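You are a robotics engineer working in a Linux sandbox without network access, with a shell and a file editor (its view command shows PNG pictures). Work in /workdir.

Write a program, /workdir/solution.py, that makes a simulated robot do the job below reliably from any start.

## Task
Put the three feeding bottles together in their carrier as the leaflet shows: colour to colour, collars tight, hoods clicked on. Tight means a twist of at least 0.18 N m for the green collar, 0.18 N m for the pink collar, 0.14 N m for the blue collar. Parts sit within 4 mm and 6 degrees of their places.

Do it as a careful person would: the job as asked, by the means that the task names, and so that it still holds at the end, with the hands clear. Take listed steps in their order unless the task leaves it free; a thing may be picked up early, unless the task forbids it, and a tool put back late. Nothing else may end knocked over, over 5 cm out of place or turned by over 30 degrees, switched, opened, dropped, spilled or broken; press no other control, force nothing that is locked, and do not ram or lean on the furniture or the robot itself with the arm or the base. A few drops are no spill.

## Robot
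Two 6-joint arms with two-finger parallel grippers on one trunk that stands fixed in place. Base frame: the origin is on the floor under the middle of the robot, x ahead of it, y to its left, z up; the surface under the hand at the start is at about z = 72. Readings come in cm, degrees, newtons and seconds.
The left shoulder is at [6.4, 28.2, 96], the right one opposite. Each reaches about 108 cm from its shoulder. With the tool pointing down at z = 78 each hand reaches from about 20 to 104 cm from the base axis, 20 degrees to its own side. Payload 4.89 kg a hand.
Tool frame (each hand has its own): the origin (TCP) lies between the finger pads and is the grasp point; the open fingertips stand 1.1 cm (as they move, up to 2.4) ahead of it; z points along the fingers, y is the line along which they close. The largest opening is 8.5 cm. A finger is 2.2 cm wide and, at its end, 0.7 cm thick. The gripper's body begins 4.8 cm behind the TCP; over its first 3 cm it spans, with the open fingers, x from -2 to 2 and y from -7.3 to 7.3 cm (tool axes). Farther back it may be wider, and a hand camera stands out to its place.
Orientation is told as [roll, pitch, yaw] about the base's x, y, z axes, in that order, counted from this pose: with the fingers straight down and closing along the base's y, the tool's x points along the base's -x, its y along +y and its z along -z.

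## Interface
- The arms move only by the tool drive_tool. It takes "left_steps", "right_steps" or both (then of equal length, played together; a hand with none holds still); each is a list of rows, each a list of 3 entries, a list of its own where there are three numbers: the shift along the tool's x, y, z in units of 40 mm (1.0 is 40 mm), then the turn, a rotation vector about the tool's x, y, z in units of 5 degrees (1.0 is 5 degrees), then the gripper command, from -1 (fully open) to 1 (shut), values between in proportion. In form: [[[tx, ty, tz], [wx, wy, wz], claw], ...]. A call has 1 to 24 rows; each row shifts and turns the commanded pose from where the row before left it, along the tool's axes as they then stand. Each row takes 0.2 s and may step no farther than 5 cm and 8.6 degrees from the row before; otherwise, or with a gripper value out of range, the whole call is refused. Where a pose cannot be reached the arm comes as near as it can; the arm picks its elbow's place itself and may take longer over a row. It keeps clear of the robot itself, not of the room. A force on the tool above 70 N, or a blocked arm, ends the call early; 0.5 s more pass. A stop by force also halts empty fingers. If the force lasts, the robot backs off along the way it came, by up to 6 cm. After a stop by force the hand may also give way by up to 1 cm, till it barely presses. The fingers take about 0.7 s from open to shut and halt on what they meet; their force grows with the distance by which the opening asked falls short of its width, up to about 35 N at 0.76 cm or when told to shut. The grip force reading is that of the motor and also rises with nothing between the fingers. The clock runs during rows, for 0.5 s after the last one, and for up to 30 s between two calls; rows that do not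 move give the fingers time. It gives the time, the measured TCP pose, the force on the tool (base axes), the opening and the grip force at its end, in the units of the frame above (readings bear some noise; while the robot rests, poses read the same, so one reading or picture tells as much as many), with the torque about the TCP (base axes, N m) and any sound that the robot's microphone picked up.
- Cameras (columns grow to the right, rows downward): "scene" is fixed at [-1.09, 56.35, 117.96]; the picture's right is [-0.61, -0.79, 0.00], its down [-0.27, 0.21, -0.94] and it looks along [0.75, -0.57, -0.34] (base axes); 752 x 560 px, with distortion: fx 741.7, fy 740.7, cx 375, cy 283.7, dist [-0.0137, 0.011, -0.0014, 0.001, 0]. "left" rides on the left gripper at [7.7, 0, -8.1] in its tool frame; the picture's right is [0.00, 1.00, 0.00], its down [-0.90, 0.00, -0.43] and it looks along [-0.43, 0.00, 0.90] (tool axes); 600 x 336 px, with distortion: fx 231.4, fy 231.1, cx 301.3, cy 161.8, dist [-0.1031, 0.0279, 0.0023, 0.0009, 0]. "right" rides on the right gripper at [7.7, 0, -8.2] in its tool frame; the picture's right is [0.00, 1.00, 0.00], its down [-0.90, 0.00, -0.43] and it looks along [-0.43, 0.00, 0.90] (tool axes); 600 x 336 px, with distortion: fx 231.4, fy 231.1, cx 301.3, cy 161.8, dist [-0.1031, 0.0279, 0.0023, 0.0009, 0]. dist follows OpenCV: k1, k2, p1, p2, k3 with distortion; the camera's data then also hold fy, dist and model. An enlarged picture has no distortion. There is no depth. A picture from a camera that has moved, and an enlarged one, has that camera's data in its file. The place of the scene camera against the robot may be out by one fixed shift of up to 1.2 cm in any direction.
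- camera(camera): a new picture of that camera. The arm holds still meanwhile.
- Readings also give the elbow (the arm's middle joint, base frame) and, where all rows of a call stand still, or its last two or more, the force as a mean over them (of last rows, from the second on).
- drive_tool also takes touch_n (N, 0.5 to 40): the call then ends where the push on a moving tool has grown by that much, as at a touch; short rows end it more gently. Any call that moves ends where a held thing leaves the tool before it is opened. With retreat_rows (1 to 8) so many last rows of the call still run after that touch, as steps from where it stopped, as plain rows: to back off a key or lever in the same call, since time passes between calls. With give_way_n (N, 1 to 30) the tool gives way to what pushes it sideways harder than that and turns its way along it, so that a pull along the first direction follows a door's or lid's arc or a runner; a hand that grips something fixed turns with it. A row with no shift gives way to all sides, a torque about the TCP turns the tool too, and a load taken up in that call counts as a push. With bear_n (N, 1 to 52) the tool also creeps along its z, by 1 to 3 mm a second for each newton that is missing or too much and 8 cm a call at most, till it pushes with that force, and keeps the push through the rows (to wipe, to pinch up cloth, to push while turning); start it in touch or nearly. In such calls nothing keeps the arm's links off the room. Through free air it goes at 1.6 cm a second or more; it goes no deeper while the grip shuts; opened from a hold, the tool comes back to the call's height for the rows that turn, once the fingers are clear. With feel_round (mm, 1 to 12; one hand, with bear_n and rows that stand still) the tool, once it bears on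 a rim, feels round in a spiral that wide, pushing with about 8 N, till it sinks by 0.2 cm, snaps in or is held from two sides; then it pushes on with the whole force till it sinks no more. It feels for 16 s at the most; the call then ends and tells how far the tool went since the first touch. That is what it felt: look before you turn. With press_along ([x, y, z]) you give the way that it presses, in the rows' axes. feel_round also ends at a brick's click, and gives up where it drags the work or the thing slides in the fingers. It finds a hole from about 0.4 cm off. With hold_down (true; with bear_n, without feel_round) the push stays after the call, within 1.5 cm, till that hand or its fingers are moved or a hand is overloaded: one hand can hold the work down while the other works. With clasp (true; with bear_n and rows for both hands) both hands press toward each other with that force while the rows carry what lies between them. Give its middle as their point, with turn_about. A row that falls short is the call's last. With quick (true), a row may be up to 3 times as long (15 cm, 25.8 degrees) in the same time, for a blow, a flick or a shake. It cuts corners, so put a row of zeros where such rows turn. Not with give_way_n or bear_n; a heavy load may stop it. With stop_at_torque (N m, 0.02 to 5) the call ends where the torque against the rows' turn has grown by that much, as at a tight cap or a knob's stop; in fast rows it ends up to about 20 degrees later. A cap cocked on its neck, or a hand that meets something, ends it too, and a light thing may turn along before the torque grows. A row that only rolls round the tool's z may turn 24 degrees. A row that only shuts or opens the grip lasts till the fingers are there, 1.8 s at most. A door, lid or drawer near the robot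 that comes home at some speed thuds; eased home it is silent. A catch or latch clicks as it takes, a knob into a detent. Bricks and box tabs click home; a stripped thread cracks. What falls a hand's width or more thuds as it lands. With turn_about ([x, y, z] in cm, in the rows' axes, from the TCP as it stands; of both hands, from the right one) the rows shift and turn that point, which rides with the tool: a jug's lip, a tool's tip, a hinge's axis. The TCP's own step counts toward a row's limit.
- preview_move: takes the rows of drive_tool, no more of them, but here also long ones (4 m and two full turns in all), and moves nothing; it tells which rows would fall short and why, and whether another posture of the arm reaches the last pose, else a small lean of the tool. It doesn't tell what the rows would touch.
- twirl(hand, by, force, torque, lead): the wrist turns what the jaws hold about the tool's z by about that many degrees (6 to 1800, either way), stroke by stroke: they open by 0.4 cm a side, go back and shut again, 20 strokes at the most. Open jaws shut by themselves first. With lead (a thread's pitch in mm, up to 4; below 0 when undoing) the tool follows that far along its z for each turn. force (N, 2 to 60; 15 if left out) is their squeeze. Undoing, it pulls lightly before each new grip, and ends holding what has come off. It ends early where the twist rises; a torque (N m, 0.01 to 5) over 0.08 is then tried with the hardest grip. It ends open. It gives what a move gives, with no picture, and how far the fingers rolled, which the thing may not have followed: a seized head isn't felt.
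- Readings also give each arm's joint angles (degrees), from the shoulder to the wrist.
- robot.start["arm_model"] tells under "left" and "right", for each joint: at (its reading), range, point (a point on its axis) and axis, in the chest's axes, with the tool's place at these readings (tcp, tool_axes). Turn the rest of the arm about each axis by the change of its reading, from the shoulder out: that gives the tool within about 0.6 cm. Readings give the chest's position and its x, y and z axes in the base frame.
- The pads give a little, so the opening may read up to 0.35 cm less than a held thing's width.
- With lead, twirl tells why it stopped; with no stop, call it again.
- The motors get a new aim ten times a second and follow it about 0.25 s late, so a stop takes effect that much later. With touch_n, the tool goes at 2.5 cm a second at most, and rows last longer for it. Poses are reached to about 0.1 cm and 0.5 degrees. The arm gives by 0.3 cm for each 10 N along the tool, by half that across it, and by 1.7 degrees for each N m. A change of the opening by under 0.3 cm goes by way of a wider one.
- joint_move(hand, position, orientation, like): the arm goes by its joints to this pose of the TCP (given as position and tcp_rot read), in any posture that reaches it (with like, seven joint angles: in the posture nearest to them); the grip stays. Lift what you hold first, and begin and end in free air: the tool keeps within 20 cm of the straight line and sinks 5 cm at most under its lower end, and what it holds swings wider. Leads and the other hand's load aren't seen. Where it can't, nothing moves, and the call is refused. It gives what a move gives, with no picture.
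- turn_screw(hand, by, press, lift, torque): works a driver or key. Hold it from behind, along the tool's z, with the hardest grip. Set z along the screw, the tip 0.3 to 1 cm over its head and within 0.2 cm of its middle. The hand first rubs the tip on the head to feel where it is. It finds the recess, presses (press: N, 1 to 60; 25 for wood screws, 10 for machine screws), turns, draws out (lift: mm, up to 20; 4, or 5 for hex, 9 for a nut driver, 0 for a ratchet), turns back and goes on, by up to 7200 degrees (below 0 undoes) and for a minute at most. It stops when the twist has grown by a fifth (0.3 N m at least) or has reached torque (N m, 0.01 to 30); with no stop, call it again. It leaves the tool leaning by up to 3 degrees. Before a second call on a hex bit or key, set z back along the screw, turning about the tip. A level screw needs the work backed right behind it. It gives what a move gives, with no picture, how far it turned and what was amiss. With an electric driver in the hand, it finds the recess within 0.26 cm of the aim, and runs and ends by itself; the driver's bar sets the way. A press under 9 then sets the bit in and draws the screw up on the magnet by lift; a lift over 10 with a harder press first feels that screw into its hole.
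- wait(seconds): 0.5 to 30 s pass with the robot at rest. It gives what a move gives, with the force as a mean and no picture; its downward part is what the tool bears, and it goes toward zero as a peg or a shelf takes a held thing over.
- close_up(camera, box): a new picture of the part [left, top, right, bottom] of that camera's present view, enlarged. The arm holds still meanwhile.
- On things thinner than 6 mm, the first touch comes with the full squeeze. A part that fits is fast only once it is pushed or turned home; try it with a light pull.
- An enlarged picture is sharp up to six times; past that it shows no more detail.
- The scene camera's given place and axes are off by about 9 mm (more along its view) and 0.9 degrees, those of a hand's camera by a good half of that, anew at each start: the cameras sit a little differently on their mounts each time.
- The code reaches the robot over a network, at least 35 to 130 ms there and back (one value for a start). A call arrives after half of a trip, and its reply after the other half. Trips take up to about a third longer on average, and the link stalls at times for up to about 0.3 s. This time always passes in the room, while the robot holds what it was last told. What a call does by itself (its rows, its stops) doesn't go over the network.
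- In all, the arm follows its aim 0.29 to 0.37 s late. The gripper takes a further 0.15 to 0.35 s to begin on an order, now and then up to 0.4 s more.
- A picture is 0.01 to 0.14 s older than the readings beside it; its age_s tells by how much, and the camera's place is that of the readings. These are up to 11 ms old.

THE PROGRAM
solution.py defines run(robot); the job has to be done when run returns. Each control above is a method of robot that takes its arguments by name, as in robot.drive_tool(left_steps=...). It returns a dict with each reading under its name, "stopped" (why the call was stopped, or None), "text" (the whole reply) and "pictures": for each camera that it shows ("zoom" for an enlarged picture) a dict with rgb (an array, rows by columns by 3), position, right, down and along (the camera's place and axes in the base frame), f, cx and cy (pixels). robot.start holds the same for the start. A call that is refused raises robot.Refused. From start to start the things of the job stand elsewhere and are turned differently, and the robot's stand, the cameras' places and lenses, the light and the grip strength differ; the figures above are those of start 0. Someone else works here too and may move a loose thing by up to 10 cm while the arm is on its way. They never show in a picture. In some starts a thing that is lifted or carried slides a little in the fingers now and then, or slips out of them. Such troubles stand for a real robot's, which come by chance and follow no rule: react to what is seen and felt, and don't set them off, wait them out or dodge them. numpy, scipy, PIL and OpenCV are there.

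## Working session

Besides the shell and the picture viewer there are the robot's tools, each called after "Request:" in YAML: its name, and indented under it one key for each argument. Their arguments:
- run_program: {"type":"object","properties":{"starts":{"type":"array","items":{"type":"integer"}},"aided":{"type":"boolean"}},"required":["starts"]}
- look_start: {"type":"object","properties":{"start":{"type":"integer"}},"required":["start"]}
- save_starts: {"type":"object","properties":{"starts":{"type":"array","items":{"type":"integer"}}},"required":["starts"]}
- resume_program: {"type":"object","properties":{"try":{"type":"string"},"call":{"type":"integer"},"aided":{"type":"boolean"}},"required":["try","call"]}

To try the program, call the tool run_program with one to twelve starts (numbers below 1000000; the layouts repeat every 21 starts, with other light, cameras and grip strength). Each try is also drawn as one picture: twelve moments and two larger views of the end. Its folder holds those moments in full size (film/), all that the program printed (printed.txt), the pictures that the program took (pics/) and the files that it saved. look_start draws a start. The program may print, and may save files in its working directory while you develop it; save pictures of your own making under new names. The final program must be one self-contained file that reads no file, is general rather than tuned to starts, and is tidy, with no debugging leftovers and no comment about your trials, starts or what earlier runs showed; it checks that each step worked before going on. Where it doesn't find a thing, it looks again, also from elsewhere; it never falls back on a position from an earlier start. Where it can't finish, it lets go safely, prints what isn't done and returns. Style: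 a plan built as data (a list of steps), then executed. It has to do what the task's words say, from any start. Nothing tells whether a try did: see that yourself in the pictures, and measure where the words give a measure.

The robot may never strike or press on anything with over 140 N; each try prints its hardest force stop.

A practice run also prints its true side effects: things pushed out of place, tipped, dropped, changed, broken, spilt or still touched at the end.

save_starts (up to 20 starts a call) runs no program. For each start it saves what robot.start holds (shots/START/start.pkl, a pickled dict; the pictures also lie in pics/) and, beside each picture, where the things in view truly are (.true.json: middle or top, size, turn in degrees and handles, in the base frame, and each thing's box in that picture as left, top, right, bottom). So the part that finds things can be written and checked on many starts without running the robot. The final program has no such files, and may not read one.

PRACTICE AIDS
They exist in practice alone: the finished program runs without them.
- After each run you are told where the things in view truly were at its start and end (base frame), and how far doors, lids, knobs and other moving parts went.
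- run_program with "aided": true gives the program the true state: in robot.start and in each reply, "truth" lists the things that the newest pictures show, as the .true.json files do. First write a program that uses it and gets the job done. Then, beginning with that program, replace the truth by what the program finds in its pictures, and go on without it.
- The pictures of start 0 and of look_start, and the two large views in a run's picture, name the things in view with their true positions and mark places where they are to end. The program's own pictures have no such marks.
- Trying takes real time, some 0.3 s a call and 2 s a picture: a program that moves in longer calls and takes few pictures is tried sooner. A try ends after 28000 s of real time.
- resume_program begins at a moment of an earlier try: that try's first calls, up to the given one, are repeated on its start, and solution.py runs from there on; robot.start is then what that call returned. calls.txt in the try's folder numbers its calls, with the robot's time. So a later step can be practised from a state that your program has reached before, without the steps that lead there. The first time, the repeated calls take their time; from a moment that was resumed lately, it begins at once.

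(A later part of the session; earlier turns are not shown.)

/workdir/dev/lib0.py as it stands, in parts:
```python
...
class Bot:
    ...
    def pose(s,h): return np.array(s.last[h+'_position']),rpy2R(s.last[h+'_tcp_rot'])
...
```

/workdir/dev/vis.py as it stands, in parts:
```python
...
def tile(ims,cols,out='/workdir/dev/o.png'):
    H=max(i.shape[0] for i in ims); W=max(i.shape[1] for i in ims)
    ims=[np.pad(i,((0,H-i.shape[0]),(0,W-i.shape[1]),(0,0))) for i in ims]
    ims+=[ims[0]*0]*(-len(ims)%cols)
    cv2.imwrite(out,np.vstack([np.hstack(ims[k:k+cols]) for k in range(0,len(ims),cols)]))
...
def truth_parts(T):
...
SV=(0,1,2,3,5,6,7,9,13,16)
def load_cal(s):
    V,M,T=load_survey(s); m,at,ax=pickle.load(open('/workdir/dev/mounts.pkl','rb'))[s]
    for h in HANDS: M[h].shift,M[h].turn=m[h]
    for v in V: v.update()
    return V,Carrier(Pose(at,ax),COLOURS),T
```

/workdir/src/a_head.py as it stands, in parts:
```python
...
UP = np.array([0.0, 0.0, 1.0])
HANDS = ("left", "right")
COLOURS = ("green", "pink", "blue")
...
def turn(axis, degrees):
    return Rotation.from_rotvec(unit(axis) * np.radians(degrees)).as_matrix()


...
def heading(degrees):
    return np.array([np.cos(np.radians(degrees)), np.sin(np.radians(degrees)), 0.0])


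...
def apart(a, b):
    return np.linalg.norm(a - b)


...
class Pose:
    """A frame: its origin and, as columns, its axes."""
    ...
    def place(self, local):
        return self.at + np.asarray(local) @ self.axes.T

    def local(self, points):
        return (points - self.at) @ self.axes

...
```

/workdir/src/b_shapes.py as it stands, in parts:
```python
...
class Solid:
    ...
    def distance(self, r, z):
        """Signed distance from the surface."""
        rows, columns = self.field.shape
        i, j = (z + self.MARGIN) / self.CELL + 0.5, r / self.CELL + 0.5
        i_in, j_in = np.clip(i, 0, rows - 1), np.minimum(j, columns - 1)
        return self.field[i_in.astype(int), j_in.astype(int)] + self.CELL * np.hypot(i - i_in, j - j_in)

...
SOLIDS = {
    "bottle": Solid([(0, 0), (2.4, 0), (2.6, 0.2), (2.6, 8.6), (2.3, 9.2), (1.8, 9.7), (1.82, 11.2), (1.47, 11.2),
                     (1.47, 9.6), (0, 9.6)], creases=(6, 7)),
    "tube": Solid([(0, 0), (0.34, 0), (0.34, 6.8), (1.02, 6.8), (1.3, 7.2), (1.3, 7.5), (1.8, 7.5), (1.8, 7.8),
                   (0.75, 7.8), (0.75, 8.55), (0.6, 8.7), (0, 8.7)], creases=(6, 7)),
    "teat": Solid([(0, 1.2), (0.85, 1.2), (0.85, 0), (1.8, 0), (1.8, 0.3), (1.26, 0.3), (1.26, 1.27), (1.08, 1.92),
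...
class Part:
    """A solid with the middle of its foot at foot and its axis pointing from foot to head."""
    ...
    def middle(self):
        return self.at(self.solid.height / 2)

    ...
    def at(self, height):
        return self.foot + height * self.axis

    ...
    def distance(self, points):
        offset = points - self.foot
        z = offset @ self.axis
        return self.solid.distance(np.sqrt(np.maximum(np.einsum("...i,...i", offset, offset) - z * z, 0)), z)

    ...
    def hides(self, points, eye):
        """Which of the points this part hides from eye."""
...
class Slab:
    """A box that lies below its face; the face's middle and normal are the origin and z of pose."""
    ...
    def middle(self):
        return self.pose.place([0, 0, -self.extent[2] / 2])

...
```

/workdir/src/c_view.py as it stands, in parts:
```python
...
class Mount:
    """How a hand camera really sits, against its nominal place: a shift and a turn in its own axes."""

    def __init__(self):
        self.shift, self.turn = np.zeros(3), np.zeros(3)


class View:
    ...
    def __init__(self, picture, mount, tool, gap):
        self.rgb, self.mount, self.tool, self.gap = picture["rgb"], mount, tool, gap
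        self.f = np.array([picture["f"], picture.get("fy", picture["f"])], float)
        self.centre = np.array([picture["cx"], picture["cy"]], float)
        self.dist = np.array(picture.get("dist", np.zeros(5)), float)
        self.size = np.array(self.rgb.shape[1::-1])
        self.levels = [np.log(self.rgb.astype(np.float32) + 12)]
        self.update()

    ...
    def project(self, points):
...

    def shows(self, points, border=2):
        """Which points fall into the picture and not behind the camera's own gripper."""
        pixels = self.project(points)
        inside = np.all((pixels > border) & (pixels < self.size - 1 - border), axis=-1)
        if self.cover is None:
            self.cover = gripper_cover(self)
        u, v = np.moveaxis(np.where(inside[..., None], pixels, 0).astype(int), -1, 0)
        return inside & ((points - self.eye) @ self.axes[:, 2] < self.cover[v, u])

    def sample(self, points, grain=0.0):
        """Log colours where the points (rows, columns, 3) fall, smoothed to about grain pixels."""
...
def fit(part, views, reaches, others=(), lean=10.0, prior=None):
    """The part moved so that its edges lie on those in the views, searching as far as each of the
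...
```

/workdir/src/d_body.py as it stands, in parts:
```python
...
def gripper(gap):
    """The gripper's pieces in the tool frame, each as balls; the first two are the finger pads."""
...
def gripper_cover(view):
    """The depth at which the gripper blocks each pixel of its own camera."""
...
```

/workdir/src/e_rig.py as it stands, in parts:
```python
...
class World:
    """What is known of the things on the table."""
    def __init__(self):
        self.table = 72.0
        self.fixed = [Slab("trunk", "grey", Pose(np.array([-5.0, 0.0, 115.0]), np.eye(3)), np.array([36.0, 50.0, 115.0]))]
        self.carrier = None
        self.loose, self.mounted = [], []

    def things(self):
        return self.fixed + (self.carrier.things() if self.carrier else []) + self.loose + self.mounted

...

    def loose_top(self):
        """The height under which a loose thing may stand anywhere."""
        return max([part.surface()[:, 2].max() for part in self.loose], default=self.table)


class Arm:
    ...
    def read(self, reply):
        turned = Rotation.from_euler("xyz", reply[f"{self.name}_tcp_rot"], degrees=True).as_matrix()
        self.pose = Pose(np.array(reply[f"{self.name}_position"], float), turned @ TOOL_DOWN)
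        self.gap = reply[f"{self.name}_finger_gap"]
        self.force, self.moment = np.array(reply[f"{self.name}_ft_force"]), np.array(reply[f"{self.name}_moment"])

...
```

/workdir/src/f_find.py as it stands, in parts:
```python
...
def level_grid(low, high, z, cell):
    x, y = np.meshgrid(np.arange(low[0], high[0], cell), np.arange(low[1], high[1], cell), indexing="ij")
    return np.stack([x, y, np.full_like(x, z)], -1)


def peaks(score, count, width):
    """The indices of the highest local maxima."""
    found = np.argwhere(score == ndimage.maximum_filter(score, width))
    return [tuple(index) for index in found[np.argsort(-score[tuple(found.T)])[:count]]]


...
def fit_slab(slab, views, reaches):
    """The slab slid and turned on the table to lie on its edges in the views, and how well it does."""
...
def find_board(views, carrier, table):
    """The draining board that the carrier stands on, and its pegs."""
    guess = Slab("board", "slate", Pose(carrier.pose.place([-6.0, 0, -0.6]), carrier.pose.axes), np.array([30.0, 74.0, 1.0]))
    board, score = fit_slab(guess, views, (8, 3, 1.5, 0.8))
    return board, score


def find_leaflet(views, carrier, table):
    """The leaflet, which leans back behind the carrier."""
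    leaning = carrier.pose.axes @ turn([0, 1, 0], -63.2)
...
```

View /workdir/dev/o.png

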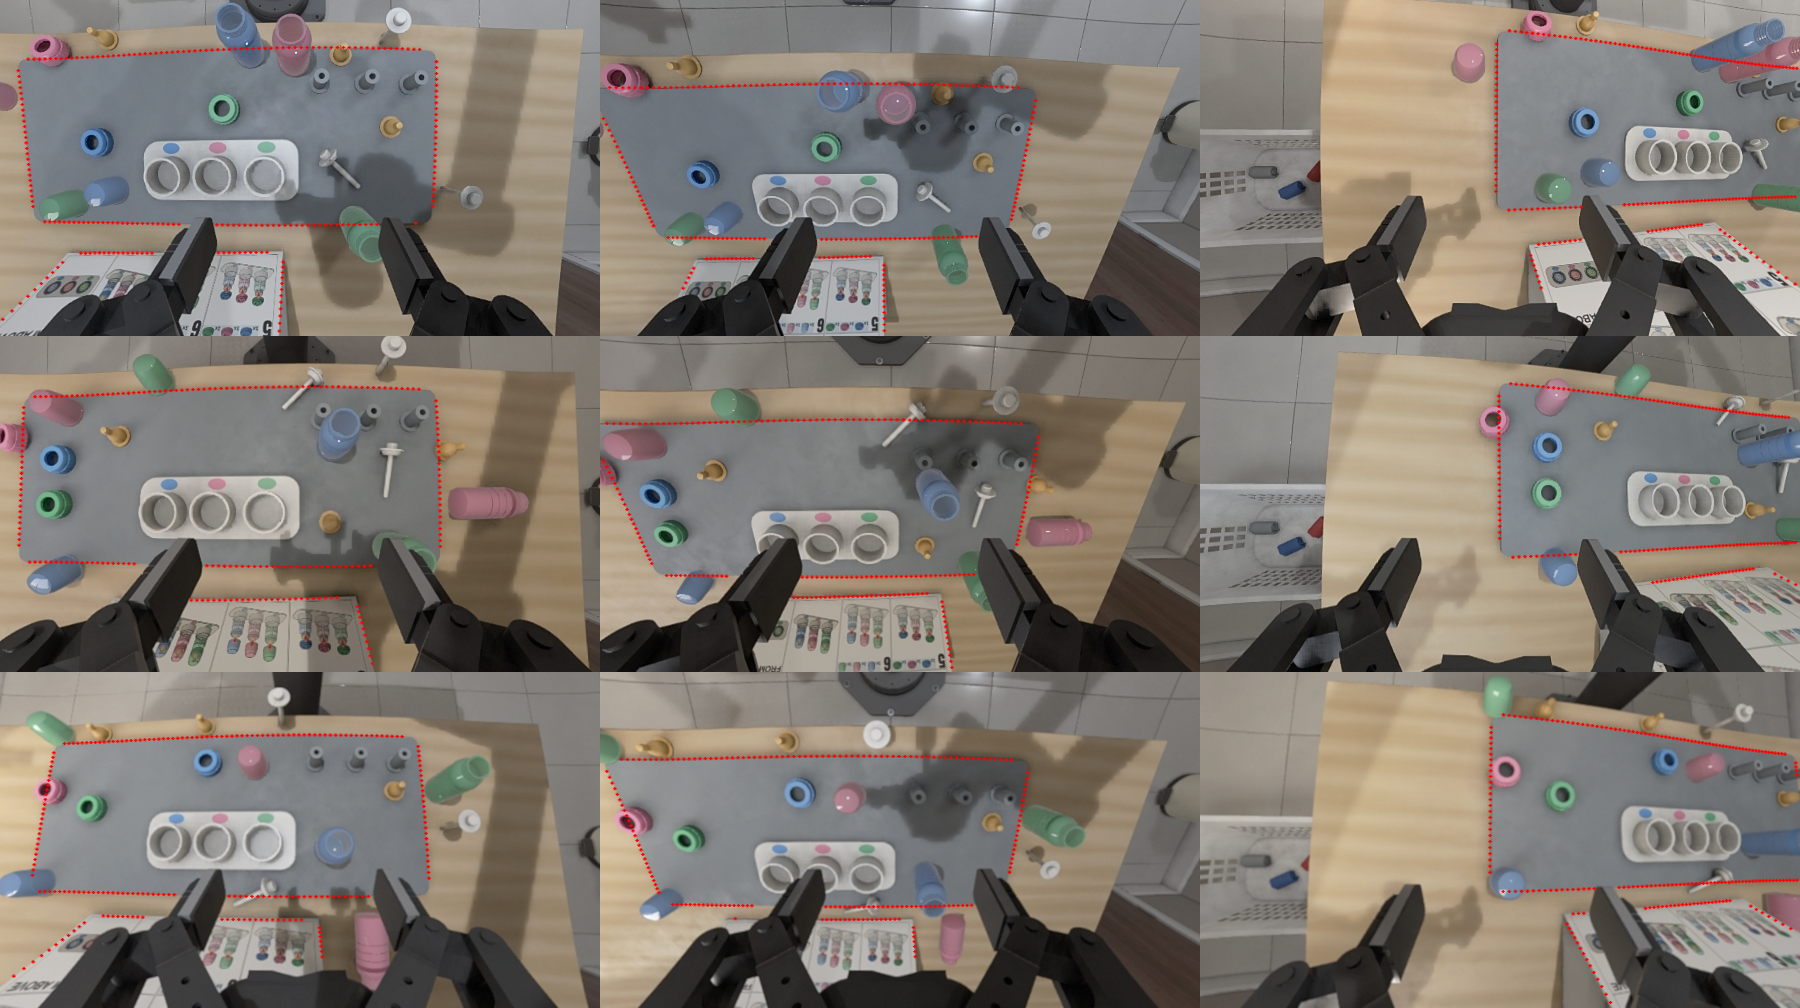

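```bash
cd /workdir && cat > dev/c5.py <<'E'
exec(open('/workdir/dev/vis.py').read())
S={}
for s in SV:
    V,c,T=load_cal(s); W=[v for v in V if v.tag[-1]!='z']; P=truth_parts(T)
    G=c.pose.place(level_grid((-20,-36),(8,36),-0.6,1.5).reshape(-1,3))
    for h in HANDS:
        Wh=[v for v in W if v.hand==h]
        ref=np.median(np.concatenate([v.sample(G[v.shows(G)][None])[0] for v in Wh]),axis=0)
        if h=='left': print(s,np.exp(ref).round(),end='; ')
        for v in Wh:
            def add(k,X):
                X=X[v.shows(X)]
                if len(X): S.setdefault(k,[]).append(v.sample(X[None])[0]-ref)
            add('board',G[::9]); add('wood',c.pose.place(level_grid((-20,-56),(12,-48),-1.6,3).reshape(-1,3)))
            for p in P:
                if p.t['tilt']: continue
                if any(o.hides(p.middle[None],v.eye)[0] for o in P if o is not p): continue
                hh={'bottle':(3,6),'tube':(7.9,8.4),'teat':(.8,1.6),'collar':(1.8,1.8),'hood':(2,4)}[p.kind]; r={'bottle':1.5,'tube':1,'teat':.6,'collar':1.8,'hood':1.2}[p.kind]
                add(p.colour,np.array([p.at(z)+r*heading(a) for z in hh for a in range(0,360,90)]))
im=np.full((600,1200,3),255,np.uint8); col=dict(board=(90,90,90),wood=(0,200,200),green=(0,160,0),pink=(200,0,255),blue=(255,0,0),amber=(0,100,255),white=(0,0,0))
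for k,x in S.items():
    x=np.concatenate(x); x=x[np.random.permutation(len(x))[:1500]]
    a=x[:,0]-x[:,2]; b=x[:,1]-(x[:,0]+x[:,2])/2; l=x.mean(1)
    for i in range(len(x)):
        cv2.circle(im,(int(250+a[i]*220),int(300-b[i]*400)),1,col[k],-1)
        if k in('board','wood','white','amber'): cv2.circle(im,(int(750+a[i]*300),int(350-l[i]*250)),1,col[k],-1)
    print('\n',k,'a',np.percentile(a,[10,50,90]).round(2),'b',np.percentile(b,[10,50,90]).round(2),'l',np.percentile(l,[10,50,90]).round(2),end='')
cv2.imwrite('dev/o.png',im)
E
python dev/c5.py
```

```text
0 [102. 109. 117.]; 1 [118. 127. 137.]; 2 [134. 130. 126.]; 3 [124. 122. 118.]; 5 [113. 115. 115.]; 6 [122. 130. 129.]; 7 [125. 125. 120.]; 9 [120. 123. 127.]; 13 [126. 143. 147.]; 16 [128. 128. 127.]; 
 board a [-0.03  0.    0.11] b [-0.01 -0.    0.01] l [-0.36 -0.01  0.16]
 wood a [0.33 0.41 0.48] b [0.03 0.04 0.06] l [0.21 0.36 0.48]
 green a [-0.15 -0.07 -0.01] b [0.24 0.29 0.38] l [-0.3   0.    0.26]
 white a [0.07 0.09 0.14] b [-0.01  0.    0.01] l [0.04 0.37 0.52]
 amber a [0.7  0.77 0.82] b [0.09 0.11 0.13] l [-0.34 -0.08  0.11]
 pink a [0.27 0.32 0.37] b [-0.32 -0.25 -0.22] l [-0.15  0.13  0.34]
 blue a [-0.61 -0.39 -0.31] b [-0.03 -0.01  0.03] l [-0.2   0.05  0.26]
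```

View /workdir/dev/o.png

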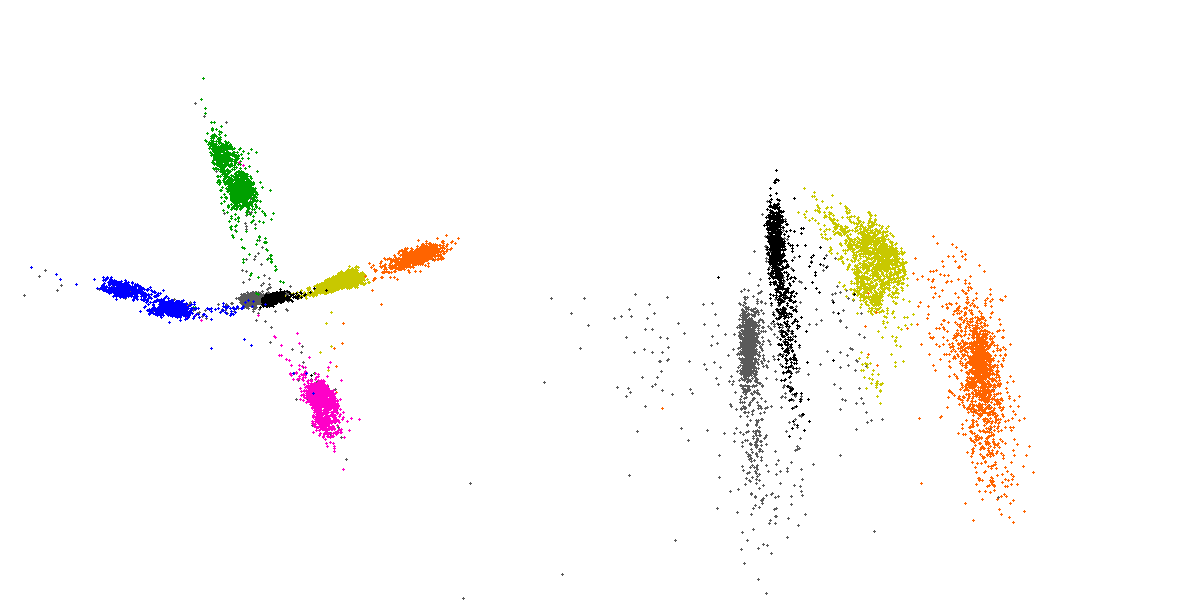

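```bash
cd /workdir && python - <<'E'
s=open('src/c_view.py').read()
s=s.replace('''    """How a hand camera really sits, against its nominal place: a shift and a turn in its own axes."""

    def __init__(self):
        self.shift, self.turn = np.zeros(3), np.zeros(3)
''','''    """How a hand camera really sits, against its nominal place (a shift and a turn in its own axes),
    and the log colour in which it shows the grey board."""

    def __init__(self):
        self.shift, self.turn, self.grey = np.zeros(3), np.zeros(3), np.zeros(3)
''')
s=s.replace('''    def shows(self, points, border=2):
        """Which points fall into the picture and not behind the camera's own gripper."""
        pixels = self.project(points)
        inside = np.all((pixels > border) & (pixels < self.size - 1 - border), axis=-1)
        if self.cover is None:
            self.cover = gripper_cover(self)
        u, v = np.moveaxis(np.where(inside[..., None], pixels, 0).astype(int), -1, 0)
        return inside & ((points - self.eye) @ self.axes[:, 2] < self.cover[v, u])
''','''    def locate(self, points):
        """The rows and columns of the points, and which of them are in the picture and not behind the gripper."""
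        if self.cover is None:
            self.cover = gripper_cover(self)
        pixels = self.project(points)
        inside = np.all((pixels > 2) & (pixels < self.size - 3), axis=-1)
        u, v = np.moveaxis(np.where(inside[..., None], pixels + 0.5, 0).astype(int), -1, 0)
        return v, u, inside & ((points - self.eye) @ self.axes[:, 2] < self.cover[v, u])

    def shows(self, points):
        return self.locate(points)[2]

    def coloured(self, colour):
        """How much each pixel looks like that colour, from 0 to 1."""
        if colour not in self.masks:
            red, green, blue = np.moveaxis(cv2.GaussianBlur(self.levels[0], None, 0.6) - self.mount.grey, -1, 0)
            warm, greenish, light = red - blue, green - (red + blue) / 2, (red + green + blue) / 3
            ramps = {"green": [(greenish, 0.12, 0.22)], "pink": [(greenish, -0.1, -0.2)], "blue": [(warm, -0.14, -0.28)],
                     "amber": [(warm, 0.54, 0.68), (greenish, -0.05, 0.02)],
                     "white": [(warm, 0.02, 0.06), (warm, 0.28, 0.18), (np.abs(greenish), 0.08, 0.04), (light, -0.45, 0.1)]}
            self.masks[colour] = np.prod([np.clip((x - none) / (full - none), 0, 1) for x, none, full in ramps[colour]], axis=0)
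        return self.masks[colour]
''')
s=s.replace('''        self.levels = [np.log(self.rgb.astype(np.float32) + 12)]
''','''        self.levels, self.masks = [np.log(self.rgb.astype(np.float32) + 12)], {}
''')
open('src/c_view.py','w').write(s)
E
cat > src/g_detect.py <<'E'
# ---------------------------------------------------------------- finding the parts

# The tilts, in degrees from upright, at which each kind of part can rest on a level surface.
RESTS = {"bottle": (0, 90, 180), "hood": (0, 94, 180), "collar": (0, 90, 180), "teat": (0, 108, 180), "tube": (0, 79, 180)}


class ColourVolume:
    """How much each place over the table looks like each colour, on average over the views."""
    CELL = 0.5

    def __init__(self, views, low, high, colours, known):
        self.low = np.array(low, float)
        grid = np.stack(np.meshgrid(*(np.arange(a, b, self.CELL) for a, b in zip(low, high)), indexing="ij"), -1)
        self.points = grid.astype(np.float32)
        self.shares, count = {colour: np.zeros(grid.shape[:3], np.float32) for colour in colours}, 0.3
        for view in views:
            rows, columns, seen = view.locate(self.points)
            count = count + seen
            for colour, share in self.shares.items():
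                share += view.coloured(colour)[rows, columns] * seen
        for share in self.shares.values():
            share /= np.maximum(count, min(len(views), 3))
        for thing in known:
            self.remove(thing)

    def remove(self, thing):
        """Takes out what a known thing accounts for."""
        first, last = (np.maximum((thing.middle + sign * (thing.size + 1) - self.low) / self.CELL, 0).astype(int) for sign in (-1, 1))
        box = tuple(slice(a, b + 1) for a, b in zip(first, last))
        taken = thing.distance(self.points[box]) < 0.6
        for share in self.shares.values():
            share[box][taken] = 0

    def guesses(self, kind, colour, world, count):
        """The resting poses in which a part would best be filled with its colour."""
        share, ground = self.shares[colour], world.ground(self.points[:, :, 0])
        spots = np.argwhere(ndimage.maximum_filter(share.max(axis=2) > 0.5, 7))
        found = []
        for tilt in RESTS[kind] if len(spots) else ():
            for direction in range(0, 360, 15 if 0 < tilt < 180 else 360):
                axis = turn(heading(direction), tilt) @ UP
                part = Part(kind, colour, -axis * SOLIDS[kind].height / 2, axis)
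                points = part.surface(0.8)
                rise = -points[:, 2].min()
                points = points[np.linspace(0, len(points) - 1, 40).astype(int)] * [0.85, 0.85, 1]
                bases = np.c_[spots, (ground[tuple(spots.T)] + rise - self.low[2]) / self.CELL]
                index = np.clip(np.rint(bases[:, None] + points / self.CELL).astype(int), 0, np.array(share.shape) - 1)
                fill = np.zeros(share.shape[:2])
                fill[tuple(spots.T)] = share[tuple(np.moveaxis(index, -1, 0))].mean(axis=1)
                for spot in peaks(fill, count, 9):
                    middle = [*self.points[spot][0, :2], ground[spot] + rise]
                    found.append(replace(part, foot=part.foot + middle, score=fill[spot] + 0.05 * (tilt == 0)))
        chosen = []
        for part in sorted(found, key=lambda part: -part.score):
            if part.score > 0.3 and not any(apart(part.middle, other.middle) < 2.5 and part.axis @ other.axis > 0.75 for other in chosen):
                chosen.append(part)
        return chosen[:count]


def resting(world):
    """A prior for fit: the part's lowest point lies on the table or the board."""
    def prior(part):
        points = part.surface(0.4)
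        ground = world.ground(points)
        lowest = np.argmin(points[:, 2] - ground)
        return [(UP, points[lowest], ground[lowest], 0.1)]
    return prior


def filled(part, views, others=()):
    """How much of what the views show of the part has its colour."""
    points = part.surface(0.8)
    points = part.at((points - part.foot) @ part.axis[:, None]) * 0.2 + points * 0.8
    shares = []
    for view in views:
        rows, columns, seen = view.locate(points)
        for other in others:
            seen[seen] = ~other.hides(points[seen], view.eye)
        shares.append(view.coloured(part.colour)[rows[seen], columns[seen]])
    shares = np.concatenate(shares)
    return shares.mean() if len(shares) else 0.0


def detect(wanted, views, world, low, high):
    """Finds the wanted (kind, colour) pairs in the box from low to high, as far as they are there."""
    volume = ColourVolume(views, (*low, world.table + 0.25), (*high, world.table + 13), {colour for _, colour in wanted}, world.things())
    found = []
    for kind, colour in sorted(set(wanted), key=lambda pair: (list(RESTS).index(pair[0]), pair)):
        count = wanted.count((kind, colour))
        others = [thing for thing in world.things() + found if isinstance(thing, Part)]
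        fits = []
        for guess in volume.guesses(kind, colour, world, 4 + 4 * count):
            near = [other for other in others if apart(other.middle, guess.middle) < 20]
            part = fit(guess, views, (1.2, 0.7, 0.4), near, lean=14, prior=resting(world))
            part.fill = filled(part, views, near)
            fits.append(part)
        DEBUG.append(fits)
        for part in sorted(fits, key=lambda part: -part.score * part.fill):
            surface = part.surface()
            if count and part.score * part.fill > 0.2 and all(other.distance(surface).min() > -0.1 for other in found):
                found.append(part)
                volume.remove(part)
                count -= 1
    return found


DEBUG = []
E
python - <<'E'
s=open('/workdir/src/e_rig.py').read()
s=s.replace('''        self.carrier = None
''','''        self.carrier = self.board = None
''')
s=s.replace('''    def loose_top(self):''','''    def ground(self, points):
        """The height of the board or the table under the points."""
        over = np.all(np.abs(self.board.pose.local(points)[..., :2]) < self.board.extent[:2] / 2, axis=-1)
        return np.where(over, self.board.pose.at[2], self.table)

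    def loose_top(self):''')
open('/workdir/src/e_rig.py','w').write(s)
s=open('/workdir/src/f_find.py').read()
s=s.replace('''    board, score = fit_slab(guess, views, (8, 3, 1.5, 0.8))
    return board, score
''','''    board, score = fit_slab(guess, views, (8, 3, 1.5, 0.8))
    patch = board.pose.place(level_grid((-14, -36), (14, 36), 0, 1.5).reshape(1, -1, 3))
    for mount in {view.mount for view in views}:
        mount.grey = np.median(np.concatenate([view.sample(patch)[view.shows(patch)] for view in views if view.mount is mount]), axis=0)
    return board, score
''')
open('/workdir/src/f_find.py','w').write(s)
E
cat >> dev/vis.py <<'E'
def load_world(s):
    V,c,T=load_cal(s); W=[v for v in V if v.tag[-1]!='z']; w=World(); w.carrier=c; w.table=c.pose.at[2]-1.6
    w.board=find_board(W,c,72)[0]
    f=f'/tmp/leaf{s}.pkl'
    try: at,ax=pickle.load(open(f,'rb'))
    except: l=find_leaflet(W,c,72)[0]; at,ax=l.pose.at,l.pose.axes; pickle.dump((at,ax),open(f,'wb'))
    w.fixed.append(Slab('leaflet','paper',Pose(at,ax),np.array([29.7,42,17.])))
    return V,W,w,T
WANT=[(k,c) for k in('bottle','collar','hood') for c in COLOURS]+[('teat','amber'),('tube','white')]*3
def match(p,T):
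    n=p.kind if p.kind in('teat','tube') else p.colour
    C=[t for t in T if n in t['name'] and t['name'].split()[-1]==p.kind]
    return min(C,key=lambda t:apart(np.array(t['centre']),p.middle))
E
cat > dev/c6.py <<'E'
exec(open('/workdir/dev/vis.py').read())
for s in map(int,sys.argv[1:]):
    V,W,w,T=load_world(s); W=[v for v in W if v.tag[0]=='S']; t=time.time(); DEBUG.clear(); c=w.carrier.pose.at
    P=detect(WANT,W,w,c[:2]+[-30,-58],c[:2]+[26,58]); print(s,len(P),round(time.time()-t,1))
    for p in P:
        t=match(p,T); e=p.middle-t['centre']; F=[f for f in DEBUG if p in f][0]
        alt=max([f.score*f.fill for f in F if all(apart(f.middle,q.middle)>.7 or f.axis@q.axis<.95 for q in P if q.kind==p.kind)],default=0)
        if np.abs(e).max()>0.2 or abs(p.tilt-t['tilt'])>4 or alt>0.7*p.score*p.fill or p.score*p.fill<0.3: print('  ',p.name,e.round(2),round(p.tilt),t['tilt'],'sc %.2f fill %.2f alt %.2f'%(p.score,p.fill,alt))
    print('   ',' '.join('%.2f'%(p.score*p.fill) for p in P))
E
python dev/c6.py 0 1 2
```

```text
0 11 13.9
   blue bottle [-0.01 -0.01  0.05] 0 0 sc 0.60 fill 0.79 alt 0.41
   green bottle [-0.04 -0.06  0.09] 1 0 sc 0.65 fill 0.97 alt 0.54
   pink bottle [-0.02 -0.02  0.07] 0 0 sc 0.60 fill 0.94 alt 0.51
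   blue collar [-0.08 -0.03  0.12] 2 0 sc 0.78 fill 0.96 alt 0.64
   green collar [-0.07 -0.03  0.15] 2 0 sc 0.77 fill 0.95 alt 0.62
   pink collar [-0.09  0.    0.02] 17 16 sc 0.77 fill 0.97 alt 0.56
    0.48 0.63 0.57 0.60 0.67 0.77 0.76 0.73 0.74 0.66 0.61
1 12 12.8
   blue bottle [-0.08  0.13  0.04] 2 0 sc 0.46 fill 0.83 alt 0.38
   green bottle [-0.07 -0.05  0.03] 0 0 sc 0.62 fill 0.93 alt 0.51
   pink bottle [-0.01 -0.02  0.09] 0 0 sc 0.56 fill 0.89 alt 0.42
   blue collar [-0.11 -0.06  0.07] 5 0 sc 0.79 fill 0.94 alt 0.62
   green collar [-0.12 -0.07  0.19] 7 0 sc 0.75 fill 0.96 alt 0.56
   pink collar [-0.12 -0.1   0.17] 3 0 sc 0.75 fill 0.98 alt 0.60
    0.38 0.58 0.50 0.54 0.60 0.69 0.75 0.72 0.73 0.62 0.61 0.60
2 12 12.0
   green bottle [-0.06 -0.    0.01] 0 0 sc 0.59 fill 0.94 alt 0.48
   pink bottle [-0.07 -0.03  0.06] 0 0 sc 0.62 fill 0.92 alt 0.50
   blue collar [-0.1  -0.02 -0.02] 14 13 sc 0.79 fill 0.94 alt 0.61
   green collar [-0.04 -0.04 -0.05] 0 0 sc 0.74 fill 0.90 alt 0.60
   pink collar [-0.1  -0.04 -0.03] 14 14 sc 0.75 fill 0.96 alt 0.56
    0.89 0.56 0.57 0.74 0.76 0.80 0.74 0.66 0.72 0.63 0.58 0.56
```

```bash
cd /workdir && sed -i 's/self.centre = np.array(\[picture\["cx"\], picture\["cy"\]\], float)/self.centre = np.array([picture["cx"], picture["cy"]], float) - 0.5/' src/c_view.py && python dev/c2.py | cut -c1-90 && cat > dev/c7.py <<'E'
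exec(open('/workdir/dev/vis.py').read())
ims=[]
for s in (0,5,9):
    V,W,w,T=load_world(s); W=[v for v in W if v.tag[0]=='S']
    for v in (W[2],W[0]): ims.append(np.dstack([255*v.coloured('white'),255*v.coloured('white'),255*np.maximum(v.coloured('white'),v.coloured('amber'))]).astype(np.uint8))
    if s==0:
        c=w.carrier.pose.at; P=detect(WANT,W,w,c[:2]+[-30,-58],c[:2]+[26,58])
        print(np.mean([p.middle-match(p,T)['centre'] for p in P],axis=0))
        for F in DEBUG[-2:]: print([(f.middle.round(1).tolist(),round(f.tilt),round(f.score,2),round(float(f.fill),2)) for f in F])
tile(ims,2)
E
python dev/c7.py
```

```text
0: [-0.025  0.01   0.017] yaw -0.05 sc 0.55 t 2.7 turn 0.24 sh 0.80 | 0.061 z -0.07 | 0.04
1: [-0.034  0.011  0.019] yaw -0.07 sc 0.54 t 2.4 turn 0.50 sh 0.82 | 0.047 z 0.05 | 0.057
2: [-0.035  0.005 -0.008] yaw -0.01 sc 0.57 t 2.8 turn 0.36 sh 1.18 | 0.019 z -0.02 | 0.04
3: [-0.04   0.009 -0.032] yaw 0.01 sc 0.53 t 2.3 turn 0.62 sh 1.06 | 0.013 z -0.04 | 0.051
5: [-0.025  0.037 -0.044] yaw 0.08 sc 0.55 t 2.4 turn 0.42 sh 0.96 | 0.115 z -0.16 | 0.069
6: [-0.034  0.023  0.028] yaw 0.34 sc 0.53 t 2.3 turn 0.76 sh 0.53 | 0.081 z 0.08 | 0.072 
7: [-0.04   0.011 -0.041] yaw 0.01 sc 0.53 t 2.5 turn 0.33 sh 1.12 | 0.038 z -0.08 | 0.107
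9: [-0.013  0.029  0.004] yaw 0.04 sc 0.56 t 2.4 turn 0.89 sh 1.25 | 0.043 z 0.02 | 0.076 
13: [-0.021 -0.003 -0.007] yaw -0.02 sc 0.54 t 2.6 turn 0.51 sh 0.78 | 0.039 z -0.05 | 0.0
16: [-0.038  0.012  0.019] yaw 0.05 sc 0.54 t 2.8 turn 0.59 sh 0.66 | 0.066 z 0.07 | 0.058
[0.011 0.039 0.055]
[([50.3, -23.6, 73.9], 0, 0.65, 0.94), ([66.7, 25.9, 75.1], 0, 0.78, 0.85), ([51.3, -23.5, 72.8], 99, 0.42, 0.8), ([49.9, -24.9, 73.1], 112, 0.4, 0.72), ([49.7, -22.6, 73.1], 110, 0.36, 0.77), ([49.8, -24.7, 73.2], 116, 0.4, 0.73), ([51.2, -23.5, 72.7], 118, 0.39, 0.78), ([49.9, -21.9, 72.9], 112, 0.39, 0.74), ([51.2, -24.1, 72.6], 124, 0.38, 0.79), ([65.9, 25.7, 73.9], 107, 0.46, 0.67), ([67.5, 25.4, 73.7], 120, 0.5, 0.72), ([67.2, 26.8, 73.6], 123, 0.5, 0.75), ([65.9, 25.5, 73.8], 116, 0.5, 0.7), ([67.1, 24.2, 73.9], 109, 0.48, 0.67), ([66.7, 26.8, 73.7], 117, 0.5, 0.76), ([66.0, 26.7, 73.4], 127, 0.5, 0.73)]
[([47.9, 5.3, 76.4], 8, 0.1, 0.95), ([43.9, 14.4, 76.3], 17, 0.12, 0.97), ([45.3, -13.4, 76.5], 2, 0.06, 0.96), ([44.7, -35.2, 72.7], 72, 0.12, 0.94), ([45.9, 2.7, 73.5], 84, 0.09, 0.94), ([43.1, 1.3, 73.6], 86, 0.14, 0.95), ([48.2, -35.7, 72.8], 73, 0.17, 0.75), ([44.8, -35.8, 72.9], 76, 0.1, 0.95), ([43.2, 4.1, 73.9], 92, 0.14, 0.94), ([44.9, -3.2, 73.1], 80, 0.1, 0.97), ([48.5, -38.2, 72.7], 72, 0.16, 0.6), ([44.5, 2.9, 73.0], 76, 0.09, 0.92), ([43.1, 10.2, 73.8], 89, 0.12, 0.96), ([46.6, 31.4, 73.3], 76, 0.12, 0.96), ([43.8, 4.3, 76.4], 164, 0.11, 0.94), ([45.3, 7.1, 73.6], 72, 0.08, 0.89)]
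```

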